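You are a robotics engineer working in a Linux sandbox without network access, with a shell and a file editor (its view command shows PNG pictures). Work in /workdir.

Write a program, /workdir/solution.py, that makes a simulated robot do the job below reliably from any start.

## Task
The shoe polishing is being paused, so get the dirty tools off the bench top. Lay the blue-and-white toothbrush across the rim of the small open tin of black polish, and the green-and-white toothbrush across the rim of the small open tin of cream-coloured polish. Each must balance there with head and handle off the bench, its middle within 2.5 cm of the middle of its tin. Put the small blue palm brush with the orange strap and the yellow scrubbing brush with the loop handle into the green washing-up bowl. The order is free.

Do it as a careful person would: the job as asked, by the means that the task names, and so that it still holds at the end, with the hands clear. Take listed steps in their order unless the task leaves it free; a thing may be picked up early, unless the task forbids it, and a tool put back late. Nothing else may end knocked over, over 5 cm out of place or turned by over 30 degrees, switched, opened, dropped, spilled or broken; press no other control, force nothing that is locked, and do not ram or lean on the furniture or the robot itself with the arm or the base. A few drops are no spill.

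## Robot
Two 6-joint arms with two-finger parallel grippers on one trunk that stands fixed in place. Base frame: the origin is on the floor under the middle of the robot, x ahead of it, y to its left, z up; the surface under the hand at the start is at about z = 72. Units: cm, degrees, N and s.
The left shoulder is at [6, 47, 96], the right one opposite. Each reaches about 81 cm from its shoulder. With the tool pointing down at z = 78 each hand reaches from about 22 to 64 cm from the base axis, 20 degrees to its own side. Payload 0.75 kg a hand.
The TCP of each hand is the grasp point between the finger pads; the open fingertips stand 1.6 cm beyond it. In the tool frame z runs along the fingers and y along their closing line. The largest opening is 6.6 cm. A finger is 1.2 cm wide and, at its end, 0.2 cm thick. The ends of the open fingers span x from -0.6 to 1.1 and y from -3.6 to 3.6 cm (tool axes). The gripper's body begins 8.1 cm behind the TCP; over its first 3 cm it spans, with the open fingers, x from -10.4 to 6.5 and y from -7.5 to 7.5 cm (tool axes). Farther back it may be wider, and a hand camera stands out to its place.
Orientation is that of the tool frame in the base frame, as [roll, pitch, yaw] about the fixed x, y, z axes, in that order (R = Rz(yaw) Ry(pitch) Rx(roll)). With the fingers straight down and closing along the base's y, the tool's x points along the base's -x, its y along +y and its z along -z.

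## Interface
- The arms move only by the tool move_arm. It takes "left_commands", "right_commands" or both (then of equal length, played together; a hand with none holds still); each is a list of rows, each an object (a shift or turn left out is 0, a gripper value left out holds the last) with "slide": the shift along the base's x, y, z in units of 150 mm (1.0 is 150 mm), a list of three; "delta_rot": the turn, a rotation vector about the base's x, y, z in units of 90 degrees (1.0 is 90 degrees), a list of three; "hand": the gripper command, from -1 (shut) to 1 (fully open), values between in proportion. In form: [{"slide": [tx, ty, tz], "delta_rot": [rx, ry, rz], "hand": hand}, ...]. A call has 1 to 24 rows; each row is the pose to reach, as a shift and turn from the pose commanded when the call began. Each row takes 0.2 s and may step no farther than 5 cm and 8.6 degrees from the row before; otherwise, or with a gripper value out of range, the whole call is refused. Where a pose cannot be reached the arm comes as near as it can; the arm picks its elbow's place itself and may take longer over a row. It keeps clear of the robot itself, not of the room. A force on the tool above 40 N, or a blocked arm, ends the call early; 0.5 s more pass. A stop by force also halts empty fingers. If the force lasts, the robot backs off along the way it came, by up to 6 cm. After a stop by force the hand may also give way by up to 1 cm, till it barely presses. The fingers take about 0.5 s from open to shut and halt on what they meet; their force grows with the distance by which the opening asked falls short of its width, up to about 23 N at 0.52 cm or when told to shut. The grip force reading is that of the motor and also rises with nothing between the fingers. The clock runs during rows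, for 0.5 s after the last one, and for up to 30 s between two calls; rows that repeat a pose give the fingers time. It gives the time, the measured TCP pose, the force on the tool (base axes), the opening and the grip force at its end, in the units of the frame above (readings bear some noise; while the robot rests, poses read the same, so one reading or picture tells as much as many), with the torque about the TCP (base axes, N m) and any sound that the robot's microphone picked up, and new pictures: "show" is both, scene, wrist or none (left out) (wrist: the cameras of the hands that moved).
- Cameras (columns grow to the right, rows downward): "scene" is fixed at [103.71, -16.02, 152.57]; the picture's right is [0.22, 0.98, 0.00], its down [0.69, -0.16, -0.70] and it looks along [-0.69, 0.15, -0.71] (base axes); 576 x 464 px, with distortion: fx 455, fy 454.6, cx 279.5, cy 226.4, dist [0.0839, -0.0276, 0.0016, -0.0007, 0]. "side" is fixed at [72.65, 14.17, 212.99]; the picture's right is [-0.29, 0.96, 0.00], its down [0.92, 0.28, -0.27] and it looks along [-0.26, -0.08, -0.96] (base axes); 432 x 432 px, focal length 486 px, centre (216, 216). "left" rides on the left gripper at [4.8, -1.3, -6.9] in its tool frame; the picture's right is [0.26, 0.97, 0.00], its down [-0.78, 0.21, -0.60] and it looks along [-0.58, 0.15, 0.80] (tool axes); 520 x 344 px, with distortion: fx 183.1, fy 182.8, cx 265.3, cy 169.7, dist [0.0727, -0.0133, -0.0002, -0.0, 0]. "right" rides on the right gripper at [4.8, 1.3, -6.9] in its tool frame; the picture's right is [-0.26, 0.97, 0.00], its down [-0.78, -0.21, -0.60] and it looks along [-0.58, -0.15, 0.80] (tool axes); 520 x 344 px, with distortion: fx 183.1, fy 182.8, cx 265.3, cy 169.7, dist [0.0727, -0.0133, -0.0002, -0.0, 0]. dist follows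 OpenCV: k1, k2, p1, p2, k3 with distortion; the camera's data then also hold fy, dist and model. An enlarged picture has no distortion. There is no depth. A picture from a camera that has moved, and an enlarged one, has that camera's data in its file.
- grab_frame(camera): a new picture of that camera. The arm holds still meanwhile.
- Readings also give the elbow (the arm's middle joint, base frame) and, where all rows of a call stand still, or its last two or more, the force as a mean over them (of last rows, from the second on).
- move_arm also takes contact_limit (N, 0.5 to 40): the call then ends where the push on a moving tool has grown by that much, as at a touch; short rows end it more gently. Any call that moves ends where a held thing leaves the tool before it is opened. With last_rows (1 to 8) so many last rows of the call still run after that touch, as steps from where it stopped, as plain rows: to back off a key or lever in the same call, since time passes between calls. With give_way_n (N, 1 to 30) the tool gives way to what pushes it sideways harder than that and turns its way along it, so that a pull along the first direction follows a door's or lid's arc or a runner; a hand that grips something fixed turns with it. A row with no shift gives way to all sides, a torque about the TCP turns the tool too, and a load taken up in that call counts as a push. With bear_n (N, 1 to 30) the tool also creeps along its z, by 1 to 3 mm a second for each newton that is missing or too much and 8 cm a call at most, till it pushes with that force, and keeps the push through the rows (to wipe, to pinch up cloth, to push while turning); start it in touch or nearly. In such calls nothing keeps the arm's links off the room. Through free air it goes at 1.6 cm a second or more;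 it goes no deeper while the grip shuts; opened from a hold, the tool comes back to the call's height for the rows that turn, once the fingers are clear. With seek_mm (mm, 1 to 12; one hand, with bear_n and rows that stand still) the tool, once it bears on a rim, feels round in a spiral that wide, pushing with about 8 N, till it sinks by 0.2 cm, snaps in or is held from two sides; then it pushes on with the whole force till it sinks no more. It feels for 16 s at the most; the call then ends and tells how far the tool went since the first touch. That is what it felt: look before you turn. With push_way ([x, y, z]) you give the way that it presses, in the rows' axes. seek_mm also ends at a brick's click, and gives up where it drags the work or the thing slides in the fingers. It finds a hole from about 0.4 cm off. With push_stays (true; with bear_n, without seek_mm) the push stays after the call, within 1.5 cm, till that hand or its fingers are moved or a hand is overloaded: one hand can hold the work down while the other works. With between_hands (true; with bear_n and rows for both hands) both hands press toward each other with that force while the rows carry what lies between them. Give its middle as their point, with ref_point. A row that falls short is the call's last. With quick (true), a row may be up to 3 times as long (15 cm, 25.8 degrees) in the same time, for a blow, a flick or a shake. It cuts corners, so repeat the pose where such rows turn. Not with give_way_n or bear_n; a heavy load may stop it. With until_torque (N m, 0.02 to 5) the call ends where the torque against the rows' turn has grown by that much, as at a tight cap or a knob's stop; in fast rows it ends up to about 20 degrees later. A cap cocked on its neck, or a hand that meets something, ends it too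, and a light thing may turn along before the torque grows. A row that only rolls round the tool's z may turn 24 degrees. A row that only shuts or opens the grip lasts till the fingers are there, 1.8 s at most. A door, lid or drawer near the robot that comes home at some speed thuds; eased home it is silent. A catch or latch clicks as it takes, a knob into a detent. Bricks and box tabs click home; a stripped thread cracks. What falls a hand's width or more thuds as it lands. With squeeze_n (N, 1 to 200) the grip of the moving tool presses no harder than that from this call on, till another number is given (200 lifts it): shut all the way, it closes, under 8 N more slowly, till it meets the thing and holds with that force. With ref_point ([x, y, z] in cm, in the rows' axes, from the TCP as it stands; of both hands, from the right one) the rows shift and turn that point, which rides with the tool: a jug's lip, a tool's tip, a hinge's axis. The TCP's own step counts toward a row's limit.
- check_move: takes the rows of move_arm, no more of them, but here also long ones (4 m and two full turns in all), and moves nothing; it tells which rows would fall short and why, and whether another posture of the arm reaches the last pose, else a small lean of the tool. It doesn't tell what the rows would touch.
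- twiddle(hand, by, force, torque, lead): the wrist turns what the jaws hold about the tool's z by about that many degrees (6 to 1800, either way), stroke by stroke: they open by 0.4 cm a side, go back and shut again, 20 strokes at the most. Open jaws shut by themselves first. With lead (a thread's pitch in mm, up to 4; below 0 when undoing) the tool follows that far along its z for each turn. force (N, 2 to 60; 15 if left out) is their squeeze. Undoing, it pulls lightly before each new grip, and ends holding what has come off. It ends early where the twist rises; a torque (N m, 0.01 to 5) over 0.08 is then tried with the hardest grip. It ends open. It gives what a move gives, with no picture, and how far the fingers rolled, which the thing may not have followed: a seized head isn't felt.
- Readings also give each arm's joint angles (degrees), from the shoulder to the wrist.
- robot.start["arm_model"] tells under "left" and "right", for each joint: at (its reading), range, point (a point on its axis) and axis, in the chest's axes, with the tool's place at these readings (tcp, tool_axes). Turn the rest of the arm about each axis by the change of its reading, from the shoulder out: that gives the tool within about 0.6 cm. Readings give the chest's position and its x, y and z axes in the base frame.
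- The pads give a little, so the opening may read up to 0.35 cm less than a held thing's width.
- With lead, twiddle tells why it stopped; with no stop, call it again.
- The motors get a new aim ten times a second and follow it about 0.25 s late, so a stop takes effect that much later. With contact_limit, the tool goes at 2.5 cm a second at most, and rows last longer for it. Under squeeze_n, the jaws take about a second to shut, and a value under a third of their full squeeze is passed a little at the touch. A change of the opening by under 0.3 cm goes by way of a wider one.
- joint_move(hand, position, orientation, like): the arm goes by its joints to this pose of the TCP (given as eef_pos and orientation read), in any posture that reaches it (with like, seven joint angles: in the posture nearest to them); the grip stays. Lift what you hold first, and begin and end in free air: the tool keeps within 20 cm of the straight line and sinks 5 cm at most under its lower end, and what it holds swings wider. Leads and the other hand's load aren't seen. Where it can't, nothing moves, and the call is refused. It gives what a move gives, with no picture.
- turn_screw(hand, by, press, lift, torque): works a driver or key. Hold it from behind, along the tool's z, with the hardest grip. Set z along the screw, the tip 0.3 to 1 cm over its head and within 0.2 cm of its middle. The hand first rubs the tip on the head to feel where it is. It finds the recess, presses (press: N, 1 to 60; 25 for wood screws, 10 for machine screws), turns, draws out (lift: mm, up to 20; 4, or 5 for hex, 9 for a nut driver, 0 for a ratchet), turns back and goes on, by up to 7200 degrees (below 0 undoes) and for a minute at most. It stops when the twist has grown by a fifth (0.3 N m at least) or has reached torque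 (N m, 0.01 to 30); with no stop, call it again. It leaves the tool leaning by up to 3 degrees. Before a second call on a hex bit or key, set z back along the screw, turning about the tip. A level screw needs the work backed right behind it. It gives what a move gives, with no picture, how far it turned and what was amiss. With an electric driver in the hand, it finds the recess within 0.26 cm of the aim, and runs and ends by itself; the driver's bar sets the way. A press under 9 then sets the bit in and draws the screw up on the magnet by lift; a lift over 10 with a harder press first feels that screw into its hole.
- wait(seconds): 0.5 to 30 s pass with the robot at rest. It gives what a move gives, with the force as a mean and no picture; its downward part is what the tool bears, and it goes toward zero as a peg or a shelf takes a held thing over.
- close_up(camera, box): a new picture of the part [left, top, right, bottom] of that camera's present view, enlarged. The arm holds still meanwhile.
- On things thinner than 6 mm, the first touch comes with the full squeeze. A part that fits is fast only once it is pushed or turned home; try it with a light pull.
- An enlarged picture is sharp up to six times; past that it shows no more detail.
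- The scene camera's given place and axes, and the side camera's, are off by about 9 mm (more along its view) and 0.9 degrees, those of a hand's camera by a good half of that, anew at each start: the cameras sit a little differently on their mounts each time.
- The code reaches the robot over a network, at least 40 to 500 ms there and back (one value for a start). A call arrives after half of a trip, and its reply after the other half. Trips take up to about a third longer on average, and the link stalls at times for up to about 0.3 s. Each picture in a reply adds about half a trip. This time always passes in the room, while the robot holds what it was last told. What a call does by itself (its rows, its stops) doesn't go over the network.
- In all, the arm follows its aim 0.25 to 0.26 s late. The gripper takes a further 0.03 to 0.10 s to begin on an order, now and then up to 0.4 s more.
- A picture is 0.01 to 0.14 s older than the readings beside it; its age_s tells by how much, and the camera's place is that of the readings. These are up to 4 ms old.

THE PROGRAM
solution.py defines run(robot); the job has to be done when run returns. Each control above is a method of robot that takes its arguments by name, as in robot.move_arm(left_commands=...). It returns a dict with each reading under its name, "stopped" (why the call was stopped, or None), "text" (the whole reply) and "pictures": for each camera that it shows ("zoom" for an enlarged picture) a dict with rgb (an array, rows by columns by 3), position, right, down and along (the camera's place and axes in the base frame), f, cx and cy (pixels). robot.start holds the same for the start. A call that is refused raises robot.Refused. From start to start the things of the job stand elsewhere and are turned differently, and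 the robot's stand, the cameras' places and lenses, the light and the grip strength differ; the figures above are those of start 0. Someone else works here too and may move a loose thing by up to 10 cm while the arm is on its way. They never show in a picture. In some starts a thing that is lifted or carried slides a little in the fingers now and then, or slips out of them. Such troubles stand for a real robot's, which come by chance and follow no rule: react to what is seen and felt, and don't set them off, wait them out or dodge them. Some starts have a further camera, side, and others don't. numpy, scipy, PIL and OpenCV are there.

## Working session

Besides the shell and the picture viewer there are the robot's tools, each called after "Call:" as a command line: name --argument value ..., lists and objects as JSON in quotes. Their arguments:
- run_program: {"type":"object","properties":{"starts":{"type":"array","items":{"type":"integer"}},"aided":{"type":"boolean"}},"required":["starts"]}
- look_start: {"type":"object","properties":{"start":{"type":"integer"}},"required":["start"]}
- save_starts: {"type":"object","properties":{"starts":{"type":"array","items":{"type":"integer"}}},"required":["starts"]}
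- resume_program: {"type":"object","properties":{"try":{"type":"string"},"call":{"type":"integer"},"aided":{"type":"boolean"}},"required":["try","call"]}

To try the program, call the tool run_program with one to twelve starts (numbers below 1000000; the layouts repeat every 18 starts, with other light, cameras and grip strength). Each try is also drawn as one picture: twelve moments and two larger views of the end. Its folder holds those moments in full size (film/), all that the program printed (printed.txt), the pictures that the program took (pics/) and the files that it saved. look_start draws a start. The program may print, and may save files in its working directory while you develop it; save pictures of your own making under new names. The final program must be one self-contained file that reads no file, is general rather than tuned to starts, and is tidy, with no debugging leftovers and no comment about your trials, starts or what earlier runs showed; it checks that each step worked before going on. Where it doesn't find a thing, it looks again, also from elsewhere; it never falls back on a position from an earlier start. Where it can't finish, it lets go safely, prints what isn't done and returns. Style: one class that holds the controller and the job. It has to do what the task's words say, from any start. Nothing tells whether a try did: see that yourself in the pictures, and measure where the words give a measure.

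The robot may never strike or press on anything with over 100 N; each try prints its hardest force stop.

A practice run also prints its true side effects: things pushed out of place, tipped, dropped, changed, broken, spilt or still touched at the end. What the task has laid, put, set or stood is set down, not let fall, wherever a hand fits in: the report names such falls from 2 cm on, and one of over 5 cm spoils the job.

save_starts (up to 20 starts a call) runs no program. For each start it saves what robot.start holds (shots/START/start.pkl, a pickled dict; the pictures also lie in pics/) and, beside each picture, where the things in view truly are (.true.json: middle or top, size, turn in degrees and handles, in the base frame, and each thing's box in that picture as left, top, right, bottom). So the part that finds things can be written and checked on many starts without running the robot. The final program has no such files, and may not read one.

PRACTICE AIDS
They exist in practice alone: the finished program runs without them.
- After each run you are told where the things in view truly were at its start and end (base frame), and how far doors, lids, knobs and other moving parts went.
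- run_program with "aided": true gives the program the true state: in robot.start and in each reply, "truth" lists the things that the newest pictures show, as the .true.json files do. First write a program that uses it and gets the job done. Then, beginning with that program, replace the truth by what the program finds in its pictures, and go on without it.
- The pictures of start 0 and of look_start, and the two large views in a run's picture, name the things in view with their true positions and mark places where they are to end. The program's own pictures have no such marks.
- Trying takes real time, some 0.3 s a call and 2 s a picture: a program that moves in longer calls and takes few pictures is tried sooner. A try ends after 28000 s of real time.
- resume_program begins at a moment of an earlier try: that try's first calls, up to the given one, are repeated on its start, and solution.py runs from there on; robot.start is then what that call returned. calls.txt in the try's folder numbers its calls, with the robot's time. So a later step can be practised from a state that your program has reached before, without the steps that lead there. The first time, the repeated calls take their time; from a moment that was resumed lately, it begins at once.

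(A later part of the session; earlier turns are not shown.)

View /workdir/dev/a.png

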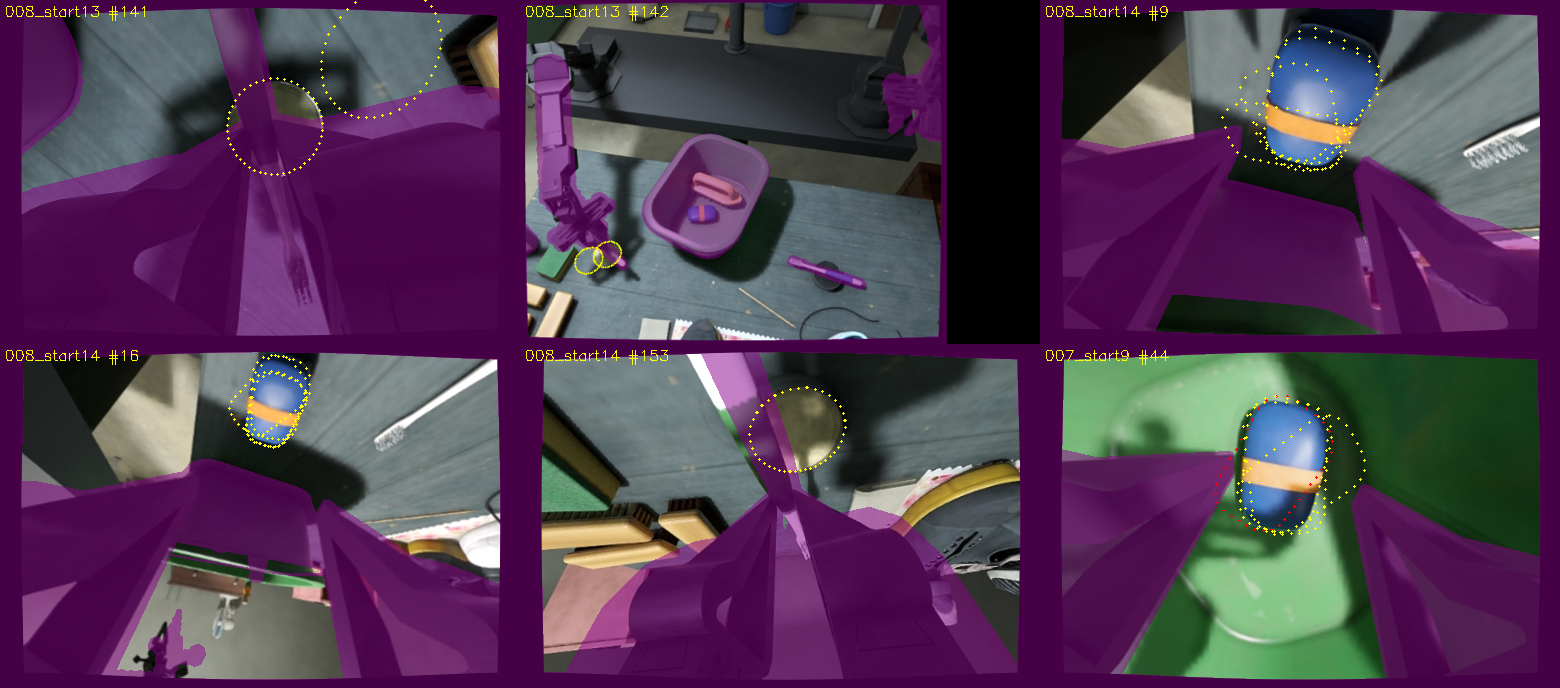

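```bash
cd /workdir && wc -l src/*.py && cat src/a_head.py src/b_geom.py src/c_models.py
```

```text
   17 src/a_head.py
   65 src/b_geom.py
   69 src/c_models.py
  235 src/d_vision.py
  111 src/e_plan.py
  762 src/f_job.py
 1259 total
"""Clears a shoe-polishing bench: two brushes into the bowl, two toothbrushes onto their tins.

Things are found by matching the outlines of simple 3D shapes to colour contrast. A Kalman
filter keeps their places together with the errors of the cameras and of the arms' readings.
Grasp and set-down poses are chosen together, for reach and for clearance. Units: cm, degrees.
"""
from types import SimpleNamespace

import cv2
import numpy as np
from scipy.spatial.transform import Rotation

BENCH = 72.0            # height of the bench top
EDGE = 21.0             # its near edge
UP = np.array([0.0, 0.0, 1.0])
SIDE = {"left": 1, "right": -1}


# ------------------------------------------------------------------ geometry

def unit(v):
    return v / np.maximum(np.linalg.norm(v, axis=-1, keepdims=True), 1e-9)


def wrap(angle, period=360.0):
    return (angle + period / 2) % period - period / 2


def rotation(vector):
    """Matrix (or matrices) of a rotation vector in degrees."""
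    return Rotation.from_rotvec(vector, degrees=True).as_matrix()


def rotvec(matrix):
    return Rotation.from_matrix(matrix).as_rotvec(degrees=True)


def about(axis, angle):
    """Rotation about the x (0), y (1) or z (2) axis by an angle or by each of several."""
    return rotation(np.multiply.outer(angle, np.eye(3)[axis]))


def heading(vector):
    return np.degrees(np.arctan2(vector[..., 1], vector[..., 0]))


def apply(axes, points):
    """Each of several rotations applied to one point or to each of several."""
    return axes @ points if points.ndim == 1 else points @ np.swapaxes(axes, -1, -2)


def grid(*axes):
    return np.stack(np.meshgrid(*axes, indexing="ij"), -1).reshape(-1, len(axes))


def span(half, step):
    n = int(half / step + 1e-6)
    return np.arange(-n, n + 1) * step


def ramp(x, low, high):
    return np.clip((x - low) / (high - low), 0, 1)


def rounded_box(half_x, half_y, radius, z):
    """Outline of a level rectangle with round corners."""
    a = np.radians(np.arange(7.5, 360, 15))
    c, s = np.cos(a), np.sin(a)
    return np.c_[np.sign(c) * (half_x - radius) + radius * c,
                 np.sign(s) * (half_y - radius) + radius * s, np.full(len(a), z)]


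def rod(*sections):
    """Convex body along x from its elliptic sections (x, half width, z, half height)."""
    a = np.radians(np.arange(0, 360, 30))
    return np.vstack([np.c_[np.full(len(a), x), w * np.cos(a), z + h * np.sin(a)]
                      for x, w, z, h in sections])


def mirrored(*points):
    return np.array([(x, s * y, z) for x, y, z in points for s in (1, -1)], float)


# ------------------------------------------------------------------ the things
# A shape's origin is the middle of its foot, x is along it.
#   parts   convex bodies, each with the colour features in which it stands out
#   spot    a point sure to have the shape's main colour
#   level   the height at which its outline mostly runs
#   period  the turn after which it looks the same (0: round)
#   step    the search step; depth: how far from the outline colours are compared
#   slabs   its bulk, as upright prisms (half length, half width, corner radius, height)
#   grip    where the pads meet it, how far the fingertips go past that, the opening, its width

def shape(parts, spot, colour, level, period, step, depth, slabs, grip=None, marks=(), doubt=.12):
    body = parts[0][0]
    core = np.vstack([body.mean(0) + k * (body - body.mean(0)) for k in (.3, .55, .8)])
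    return SimpleNamespace(parts=parts, spot=np.array(spot, float), colour=colour, level=level, period=period,
                           step=step, depth=depth, slabs=slabs, grip=grip, top=max(slab[3] for slab in slabs),
                           marks=[(core, colour), *marks] if colour else [], doubt=doubt)


def grip(point, past, opening, width):
    return SimpleNamespace(point=np.array(point, float), past=past, opening=opening, width=width)


def toothbrush(colour):
    handle = rod((-6.9, .66, .45, .45), (-4.5, .73, .45, .45), (-2, .65, .45, .42), (0, .5, .42, .35))
    butt = rod((-9.5, .2, .45, .15), (-9, .58, .45, .4), (-6.9, .66, .45, .45))
    neck = rod((0, .5, .42, .35), (5.8, .35, .35, .25))
    head = rod((5.4, .35, .35, .25), (6.3, .62, .6, .55), (9.4, .55, .6, .55))
    parts = [(handle, (colour,))] + [(part, ("light",)) for part in (butt, neck, head)]
    return shape(parts, (-3.5, 0, .5), colour, .5, 360, .4, .55, [(9.5, .7, .6, 1.3)],
                 grip((-1.6, 0, .45), .45, 3.8, 1.25))


def tin(colour, kinds, levels):
    body = np.vstack([rounded_box(3.65, 3.65, 3.65, z) for z in levels])
    return shape([(body, kinds)], (0, 0, 1.9), colour, np.mean(levels), 0, .5, .9, [(3.7, 3.7, 3.7, 2)])


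PALM_BACK = np.vstack([rounded_box(3.8, 2.2, 1.5, 1.15), rounded_box(4.1, 2.45, 1.7, 1.8),
                       rounded_box(3.7, 2.1, 1.5, 2.45), rounded_box(2.6, 1.3, 1.2, 2.8)])
PALM_STRAP = np.array([(0, y, 2.85 - .12 * y * y) for y in np.linspace(-1.6, 1.6, 7)])
SCRUB_PLATE = mirrored(*[(x, y, z) for z in (2.6, 3.5) for x, y in
                         ((-8.1, 1.9), (-7.5, 2.5), (4.3, 3.15), (5.7, 2.7), (8.1, .4))])
SCRUB_LOOP = np.vstack([rod((-7.6, .6, 5, 1.5), (-6.8, 1.3, 5.5, 2), (5.2, 1.3, 5.4, 2), (6.4, .6, 4.6, 1.1)),
                        rod((-5.4, 1.35, 7.5, .9), (3.6, 1.35, 7.5, .9))])
BOWL_RIM = np.vstack([rounded_box(16.9, 12.9, 8, 14), rounded_box(16.5, 12.5, 7.6, 14.7)])
BOWL_FOOT = rounded_box(13, 9, 6, 0)
BOWL_MOUTH = rounded_box(15.2, 11.15, 6.2, 14.7)
BOWL_FLOOR = .5
BOTTLE = np.vstack([rounded_box(4.2, 2.5, 2.3, .5), rounded_box(4.5, 2.6, 2.4, 8.5), rounded_box(1.4, 1.4, 1.4, 14.5)])
BOTTLE_CAP = np.vstack([rounded_box(1.6, 1.6, 1.6, 15), rounded_box(1.6, 1.6, 1.6, 16.6)])

SHAPES = {
    "bowl": shape([(BOWL_RIM, ("plastic",))], (0, 0, 14.5), None, 14.5, 180, 1.2, 1.5, [(17, 13, 8, 15)], doubt=.35),
    "spray bottle": shape([(BOTTLE, ("green",)), (BOTTLE_CAP, ("orange",))], (0, 0, 11), "bottle", 8, 180, .8, 1.0,
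                          [(6.5, 6.5, 6.5, 22.5)], marks=[(np.array([(0, 0, 15.4), (0, 0, 16.2)]), "orange")], doubt=1.2),
    "scrubbing brush": shape([(SCRUB_PLATE, ("yellow",)), (SCRUB_LOOP, ("yellow",))], (-1, 0, 7.5), "yellow", 5,
                             360, .8, .9, [(8.15, 3.15, 2.2, 3.6), (7.2, 1.35, 1.2, 8.4)],
                             grip((-.5, 0, 7.5), 2.0, 6.6, 2.6), doubt=.2),
    "palm brush": shape([(PALM_BACK, ("blue", "orange"))], (2, 0, 2), "blue", 2, 180, .6, .9, [(4.1, 2.5, 1.5, 2.9)],
                        grip((0, 0, 1.8), 1.35, 6.6, 4.85), [(PALM_STRAP, "orange")]),
    "blue toothbrush": toothbrush("blue"),
    "green toothbrush": toothbrush("green"),
    "black tin": tin("black", ("neutral", "dark"), (.1, 1.95)),
    "cream tin": tin("cream", ("cream",), (1.95,)),
}
GOALS = {"palm brush": "bowl", "scrubbing brush": "bowl",
         "blue toothbrush": "black tin", "green toothbrush": "cream tin"}
```

```bash
cd /workdir && cat src/d_vision.py src/e_plan.py
```

```text
# ------------------------------------------------------------------ pictures

def make_view(picture):
    """A picture freed of lens distortion, with its camera as given."""
    rgb = np.ascontiguousarray(picture["rgb"], np.uint8)
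    lens = np.array([[picture["f"], 0, picture["cx"]],
                     [0, picture.get("fy", picture["f"]), picture["cy"]], [0, 0, 1]], float)
    known = np.ones(rgb.shape[:2], np.uint8)
    if picture.get("dist") is not None:
        dist = np.array(picture["dist"], float)
        rgb = cv2.undistort(rgb, lens, dist)
        known = (cv2.undistort(known * 255, lens, dist) > 250).astype(np.uint8)
    u, _, v = np.linalg.svd(np.array([picture[k] for k in ("right", "down", "along")], float))
    return SimpleNamespace(rgb=rgb, lens=lens, known=known, axes=u @ v,
                           eye=np.array(picture["position"], float))


def project(view, points):
    """Pixels of points; those behind the camera land far outside the picture."""
    m = (view.lens @ view.axes).astype(np.float32)
    c = (np.asarray(points, np.float32) - view.eye.astype(np.float32)) @ m.T
    return np.where(c[..., 2:] > .05, c[..., :2] / np.maximum(c[..., 2:], .05), np.float32(-1e4))


def sample(image, pixels):
    """Image values at pixels of any array shape, zero outside the picture."""
    flat = pixels.reshape(-1, 2).astype(np.float32)
    padded = np.pad(flat, ((0, -len(flat) % 1024), (0, 0))).reshape(-1, 1024, 2)
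    values = cv2.remap(image, padded, None, cv2.INTER_LINEAR)
    return values.reshape((-1,) + image.shape[2:])[:len(flat)].reshape(pixels.shape[:-1] + image.shape[2:])


def paint(mask, view, points, value, grow=0):
    """Fills the picture of a convex body into a mask."""
    depth = (points - view.eye) @ view.axes[2]
    points = points + np.maximum(.3 - depth, 0)[:, None] * view.axes[2]
    if depth.max() > .3:
        hull = cv2.convexHull(np.clip(project(view, points), -2e4, 2e4).round().astype(np.int32))
        cv2.fillConvexPoly(mask, hull, value)
        if grow:
            cv2.polylines(mask, [hull], True, value, 2 * grow + 1)


def bench_colour(view):
    """Mean RGB of the bare, lit bench top: the reference for this camera's colour cast."""
    points = grid(np.arange(24, 62, .7), np.arange(-55, 55, .7), [BENCH])
    rgb = sample(view.rgb, project(view, points)).astype(float)
    tint = np.log((rgb[:, ::2] + 6) / (rgb[:, 1:2] + 6))
    plain = (rgb.min(1) > 45) & (rgb.max(1) < 220) & (np.abs(tint).max(1) < .3)
    near = plain
    for radius in (.15, .08, .05):
        near = plain & (np.linalg.norm(tint - np.median(tint[near], 0), axis=1) < radius)
    return np.median(rgb[near], 0)


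def features(view, blur):
    """Colour features, scaled so that a step of 1 is a clear edge, and colour classes (0 to 1)."""
    rgb = cv2.GaussianBlur(view.rgb.astype(np.float32), (0, 0), blur) * (100 / view.white).astype(np.float32)
    r, g, b = np.moveaxis(np.log(rgb + 6), -1, 0)
    light = (r + g + b) / 3 - np.float32(np.log(106))
    green, blue, yellow = g - (r + b) / 2, b - (r + g) / 2, np.minimum(r, g + .1) - b
    plastic = rgb[..., 1] - (rgb[..., 0] + rgb[..., 2]) / 2
    edges = {"light": light / .25, "dark": -light / .3, "neutral": (r - g) / .06,
             "green": np.minimum(g - r, g - b + .05) / .12, "blue": blue / .2, "orange": (r - g) / .3,
             "yellow": 1.2 * np.sqrt(rgb[..., :2].min(-1)) - .7 * np.sqrt(rgb[..., 2]), "plastic": plastic / 15,
             "cream": (light + 2 * np.clip(r - b, 0, .35)) / .35}
    classes = {"green": ramp(np.minimum(g - r, g - b + .05), .04, .16),
               "bottle": ramp(g - b, .2, .45) * ramp(g - r, .05, .25),
               "blue": ramp(blue, .1, .3),
               "orange": ramp(r - g, .15, .35),
               "yellow": ramp(yellow, .15, .35) * ramp(r - g, .45, .35),
               "cream": ramp(light + 2 * np.clip(r - b, 0, .3), .1, .4) * ramp(r - b, .6, .5) * ramp(r - g, -.02, .04),
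               "black": ramp(r - g, .02, .045) * ramp(r - g, .25, .18) * ramp(np.abs(b - g), .12, .06)
               * (.72 + .28 * ramp(light, -.1, -.4)),
               "bench": np.maximum(ramp(np.hypot(r - g, b - g), .11, .06) * ramp(light, .55, .4), ramp(light, -.5, -.8))}
    return edges, classes


def outline(model, origin, axes, eye):
    """Points on the visible outline of a placed shape, with their outward normals, by feature."""
    ahead = unit(origin + model.level * UP - eye)
    across = unit(np.cross(ahead, [.3, 1, .1]))
    frame = np.array([across, np.cross(ahead, across), ahead])

    def flat(points):
        c = (points - eye) @ frame.T
        return (100 * c[:, :2] / np.maximum(c[:, 2:], .5)).astype(np.float32)

    bodies = [points @ axes.T + origin for points, _ in model.parts]
    rings = [body[cv2.convexHull(flat(body), returnPoints=False)[:, 0]] for body in bodies]
    found = {}
    for ring, (_, kinds) in zip(rings, model.parts):
        closed = np.vstack([ring, ring[:1]])
        sides = np.diff(closed, axis=0)
        normals = np.cross(sides, unit(ring - eye))
        way = np.r_[0, np.cumsum(np.linalg.norm(normals, axis=1) + 1e-6)]
        count = int(way[-1] / model.step) + 1
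        at = (np.arange(count) + .5) * way[-1] / count
        i = np.searchsorted(way, at) - 1
        points = closed[i] + sides[i] * ((at - way[i]) / np.diff(way)[i])[:, None]
        keep = np.ones(count, bool)
        for other, (_, other_kinds) in zip(rings, model.parts):
            if other is not ring and other_kinds == kinds:
                polygon = flat(other)
                keep &= [cv2.pointPolygonTest(polygon, (float(u), float(v)), False) < 0 for u, v in flat(points)]
        found.setdefault(kinds, []).append(np.c_[points, unit(normals[i])][keep])
    return {kinds: np.vstack(rows) for kinds, rows in found.items()}


def match(view, maps, known, model, origin, axes, shifts, depths, thin=1):
    """Merit, edge quality and visible share of a shape's outline at each shift of its place."""
    total, seen, count = 0, 0, 0
    for kinds, rows in outline(model, origin, axes, view.eye).items():
        points, normals = rows[::thin, :3], rows[::thin, 3:]
        for depth in depths:
            inner = project(view, (points - min(depth, .7 * model.depth) * normals) + shifts[:, None])
            outer = project(view, (points + depth * normals) + shifts[:, None])
            visible = (sample(known, inner) > .99) & (sample(known, outer) > .99)
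            step = np.max([sample(maps[k], inner) - sample(maps[k], outer) for k in kinds], axis=0)
            total = total + (step / np.sqrt(1 + step * step) * visible).sum(1)
            seen = seen + visible.sum(1)
            count += len(points)
    return (total - .3 * seen) / count, total / np.maximum(seen, 1), seen / count


def locate(view, known, model, middle, radius, z=BENCH, yaws=None, lie=np.eye(3), expected=None):
    """Matches, best first, of a shape that stands at height z within a radius of a place.

    `expected` is the turn with which it is expected at that very place, if it is."""
    middle = np.array([middle[0], middle[1], z])
    pixel = np.linalg.norm(middle + model.level * UP - view.eye) / view.lens[0, 0]
    maps, classes = features(view, max(.7, .1 / pixel))
    known = known.astype(np.float32)
    spots = grid(*[span(radius + np.hypot(*model.spot[:2]), model.step)] * 2, [0]) + middle
    if expected is None:
        spots = spots[(spots[:, 0] > EDGE) & (np.hypot(spots[:, 0] - 6, np.abs(spots[:, 1]) - 47) < 70)]
    if model.colour:
        at = project(view, spots + (lie @ model.spot)[2] * UP)
        hidden = sample(known, at) < .99 if radius < 5 else False
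        spots = spots[(sample(classes[model.colour], at) * sample(known, at) > .5) | hidden]
    if yaws is None:
        yaws = np.arange(0, model.period or 1, 7.5)
    rough = []
    for yaw in yaws:
        axes = about(2, yaw) @ lie
        origins = spots - axes @ model.spot * [1, 1, 0]
        origins = origins[np.linalg.norm(origins - middle, axis=1) <= radius]
        cells = np.floor((origins[:, :2] - middle[:2]) / 30 + .5) @ [1, 100]
        for cell in np.unique(cells):
            group = origins[cells == cell]
            centre = group.mean(0)
            merit = match(view, maps, known, model, centre, axes, group - centre,
                          [max(model.depth, 2 * pixel)], thin=2)[0]
            rough.append((merit.max(), group[merit.argmax()], yaw))
    starts = [] if expected is None else [(middle, expected)]
    for _, origin, yaw in sorted(rough, key=lambda r: -r[0]):
        if len(starts) < 4 and all(np.linalg.norm(origin - o) > 1.2 or abs(wrap(yaw - y, model.period or 360)) > 25
                                   for o, y in starts):
            starts.append((origin, yaw))
    fits = [refine(view, maps, known, model, origin, yaw, lie, pixel) for origin, yaw in starts]
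    for fit in fits:
        fit.colour = colour_share(view, classes, known, model, fit, lie, unseen=expected is not None)
        fit.score = (fit.quality - .45) * fit.colour * fit.visible ** (1 if expected is None else .5)
        fit.score += .05 * (expected is not None and np.linalg.norm(fit.origin - middle) < 1.5)
    return [fit for fit in sorted(fits, key=lambda fit: -fit.score)
            if fit.quality > .55 and fit.visible > .25 and fit.colour > .55 and fit.score > .09]


def refine(view, maps, known, model, origin, yaw, lie, pixel):
    """Climbs to the nearest best match. A large shape may also seem a little nearer or farther."""
    depths = [max(.15, 1.2 * pixel), max(.6 * model.depth, 2 * pixel)]
    z, loose = origin[2], model.step > 1
    for scale in (1, 1, .5, .5, .25, .12):
        ray = origin + model.level * UP - view.eye
        shifts = grid(*[span(2, 1) * scale * model.step * .6] * 2, [0])
        if loose:
            shifts = np.vstack([shifts + k * scale * ray for k in (0, -.02, .02)])
        best = None
        for turn in (0, -4 * scale, 4 * scale) if model.period else (0,):
            merit, quality, visible = match(view, maps, known, model, origin, about(2, yaw + turn) @ lie, shifts, depths)
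            i = merit.argmax()
            if best is None or merit[i] > best.merit:
                best = SimpleNamespace(origin=origin + shifts[i], yaw=yaw + turn, merit=merit[i],
                                       quality=quality[i], visible=visible[i])
        origin, yaw = best.origin, best.yaw
    ray = origin + model.level * UP - view.eye
    best.origin = origin + ray * (z - origin[2]) / ray[2]
    return best


def colour_share(view, classes, known, model, fit, lie, unseen):
    """The least share to which the marked places of a matched shape have their colours."""
    shares = [1.0]
    for points, colour in model.marks:
        at = project(view, points @ (about(2, fit.yaw) @ lie).T + fit.origin)
        visible = sample(known, at) > .99
        shares.append(sample(classes[colour], at)[visible].mean() if visible.any() else unseen)
    return min(shares)


# ------------------------------------------------------------------ the hand

def finger_edges(width):
    """Points and directions along the finger edges that a hand's camera sees (tool frame)."""
    points, directions = [], []
    for s in (-1, 1):
        corners = np.array([(1.52, 1.07, -1.5), (.85, -.13, 1.6), (.85, 0, 1.6), (-.22, 0, 1.6), (-1.07, 0, -3)])
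        corners = (corners + [0, width / 2, 0]) * [1, s, 1]
        for i, at in ((0, np.linspace(0, .93, 20)), (2, np.linspace(.2, .8, 6)), (3, np.linspace(.05, 1, 20))):
            side = corners[i + 1] - corners[i]
            points.append(corners[i] + at[:, None] * side)
            directions.append(np.tile(s * unit(side), (len(at), 1)))
    return np.vstack(points), np.vstack(directions)


def finger_bodies(width):
    """Convex bodies (tool frame) that cover the fingers."""
    tip = [(.85, 0, 1.6), (-.25, 0, 1.6), (.85, .1, 1.6), (-1.9, 0, -7.5), (1.75, 0, -3), (1.85, 1.7, -3), (-1, 1.7, -3)]
    root = [(x, y, z) for x, z in ((1.8, -2.7), (2.8, -4.4), (3, -5.6), (2.6, -7.5), (-1.9, -7.5)) for y in (0, 2.6)]
    return [(np.array(body) + [0, width / 2, 0]) * [1, s, 1] for body in (tip, root) for s in (-1, 1)]


def mount_error(view, tcp, axes, width):
    """Where a hand's camera truly sits, as a shift in the tool frame, from its fingers' edges."""
    edges, directions = finger_edges(width)
    best = np.zeros(3)
    for half, step, gap in ((1.8, .2, 4), (.3, .05, 2)):
        shifts = grid(*[span(half, step)] * 3) + best
        points = (edges - shifts[:, None]) @ axes.T + tcp
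        at = project(view, points)
        normal = gap * unit(project(view, points + .02 * directions @ axes.T) - at)[..., ::-1] * [-1, 1]
        grey = cv2.GaussianBlur(np.log(view.rgb.mean(2, dtype=np.float32) + 12), (0, 0), gap / 2.5)
        best = shifts[np.clip(sample(grey, at + normal) - sample(grey, at - normal), -.5, .8).mean(1).argmax()]
    return best

# ------------------------------------------------------------------ reach and clearance

DOWN = np.diag([-1.0, 1.0, -1.0])
TIP = np.array([.3, 0, 1.6])
BLOCKED = 1000.0
CLUTTER_HEIGHT = 11.0


def hand_spheres(hand, width):
    """The hand's bulk in the tool frame, as spheres of the fingers and of the rest."""
    y, s = width / 2, -SIDE[hand]
    fingers = [((xa, k * (y + ya), za), (xb, k * (y + yb), zb), r) for k in (1, -1) for xa, ya, za, xb, yb, zb, r in
               ((.3, 0, 1.1, .3, .2, 0, .5), (.2, .4, -1.3, .2, .7, -3, 1.1), (.5, 1.1, -5, .5, 1.1, -7, 2))]
    body = [((1.7, -6.2, -9.7), (1.7, 6.2, -9.7), 1.6), ((-1.7, -6.2, -9.7), (-1.7, 6.2, -9.7), 1.6),
            ((-8.9, -.6, -11.5), (-8.9, .6, -11.5), 2.6), ((-3.5, 0, -12), (-6.5, 0, -12), 1.7),
            ((5.3, 1.4 * s, -7.6), (3.5, 1.4 * s, -8.6), 1.4), ((0, 0, -13), (0, 0, -20), 3.2)]
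    return beads(fingers), beads(body)


def beads(capsules):
    """Rows (x, y, z, radius) of spheres that fill capsules (end, end, radius)."""
    return np.array([(*point, r) for a, b, r in capsules for point in
                     np.linspace(a, b, 2 + int(np.linalg.norm(np.subtract(a, b)) / 2.6))])


def hull_points(model):
    """Points on the edges of a shape's bulk, in its own frame."""
    points = []
    for half_x, half_y, radius, height in model.slabs:
        ring = rounded_box(half_x, half_y, radius, 0)[1::3]
        sides = grid(span(half_x - radius, 2.5), [-half_y, half_y], [0])
        points += [np.vstack([ring, sides]) + z * UP for z in ([height] if points else [0, height])]
    return np.vstack(points)


def box_distance(points, half_x, half_y, radius):
    """Signed level distance from a rectangle with round corners."""
    qx, qy = np.abs(points[..., 0]) - (half_x - radius), np.abs(points[..., 1]) - (half_y - radius)
    return np.hypot(np.maximum(qx, 0), np.maximum(qy, 0)) + np.minimum(np.maximum(qx, qy), 0) - radius


def prism_distance(aside, above):
    return np.hypot(np.maximum(aside, 0), np.maximum(above, 0)) + np.minimum(np.maximum(aside, above), 0)


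def distance_to(thing, points):
    """Distance of points from a thing; the bowl is hollow."""
    local = (points - thing.origin.astype(np.float32)) @ about(2, thing.yaw).astype(np.float32)
    z = local[..., 2]
    if thing.name == "bowl":
        out = box_distance(local, 15.2, 11.15, 6.2)
        wall = prism_distance(np.abs(out + 2.2 - .155 * np.minimum(z, 15)) - .25, z - 15)
        lip = prism_distance(np.abs(out - .9) - .95, np.abs(z - 14.4) - .6)
        return np.minimum(wall, lip)
    return np.min([prism_distance(box_distance(local, *slab[:3]), z - slab[3]) for slab in thing.shape.slabs], axis=0)


def posture(arm, tcp, axes):
    """For tool poses: the wrist, the elbow, the last joint's angle and the margin to the arm's limits."""
    tool = axes[..., 2]
    wrist = tcp - arm.tool * tool
    span_ = wrist - arm.shoulder
    out = unit(span_ * [1, 1, 0])
    radius, length = np.hypot(span_[..., 0], span_[..., 1]), np.linalg.norm(span_, axis=-1)
    opening = np.arccos(np.clip((arm.upper ** 2 + length ** 2 - arm.fore ** 2) / (2 * arm.upper * length), -1, 1))
    rise = np.arctan2(span_[..., 2], radius) + opening
    elbow = arm.shoulder + arm.upper * (np.cos(rise)[..., None] * out + np.sin(rise)[..., None] * UP)
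    fore = unit(wrist - elbow)
    hinge = unit(np.cross(fore, tool))
    bend = np.degrees(np.arccos(np.clip((fore * tool).sum(-1), -1, 1)))
    twist = np.degrees(np.arccos(np.clip((hinge * np.cross(UP, out)).sum(-1), -1, 1)))
    roll = np.degrees(np.arctan2(-(np.cross(hinge, axes[..., 1]) * tool).sum(-1), (hinge * axes[..., 1]).sum(-1)))
    margin = np.min([arm.upper + arm.fore - .7 - length, (np.degrees(rise) - 10) / 3, radius - 14, (bend - 10) / 3,
                     (120 - bend) / 3, (100 - twist) / 6, (168 - np.abs(roll)) / 5], axis=0)
    return SimpleNamespace(wrist=wrist, elbow=elbow, roll=roll, margin=margin)


def crowding(gap, wanted):
    """Cost of a gap that is smaller than wanted."""
    return np.maximum(wanted - gap, 0) ** 2 * (1 + 2 / (np.maximum(gap, 0) + .3)) + BLOCKED * (gap < .1)


def grasps(model):
    """Ways to hold a shape: the tool's place and axes in its frame, with a cost for leaning."""
    flip, lean, roll = grid([0, 180], span(48, 8), [0, -10, 10]).T
    axes = about(2, flip) @ about(0, roll) @ about(1, lean) @ DOWN
    tcp = model.grip.point + apply(axes, np.array([0, 0, model.grip.past]) - TIP)
    corners = TIP + grid([-.55, .55], [-model.grip.opening / 2, model.grip.opening / 2], [0])
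    lowest = (tcp[:, None] + apply(axes, corners))[..., 2].min(1)
    tcp[:, 2] += np.maximum(min(model.grip.point[2] - model.grip.past, .2) - lowest, 0)
    cost = (lean / 24) ** 2 + (roll / 7) ** 2
    return [SimpleNamespace(tcp=p, axes=r, cost=c) for p, r, c in zip(tcp, axes, cost)]


def tool_pose(origin, yaw, grasp):
    """The tool's pose (or poses) when it holds a thing that stands at a place."""
    turn = about(2, yaw)
    return origin + turn @ grasp.tcp, turn @ grasp.axes


def placed(thing, points):
    return points @ (about(2, thing.yaw) @ thing.lie).T + thing.origin


def arm_of(start, hand):
    """The shoulder's place and the lengths of an arm's links."""
    model = start["arm_model"][hand]
    shoulder, elbow, wrist = np.array(model["point"], float)[1::2]
    upper, fore, tool = np.linalg.norm([elbow - shoulder, wrist - elbow, model["tcp"] - wrist], axis=1)
    return SimpleNamespace(shoulder=shoulder + start["chest position"], upper=upper, fore=fore, tool=tool)
```

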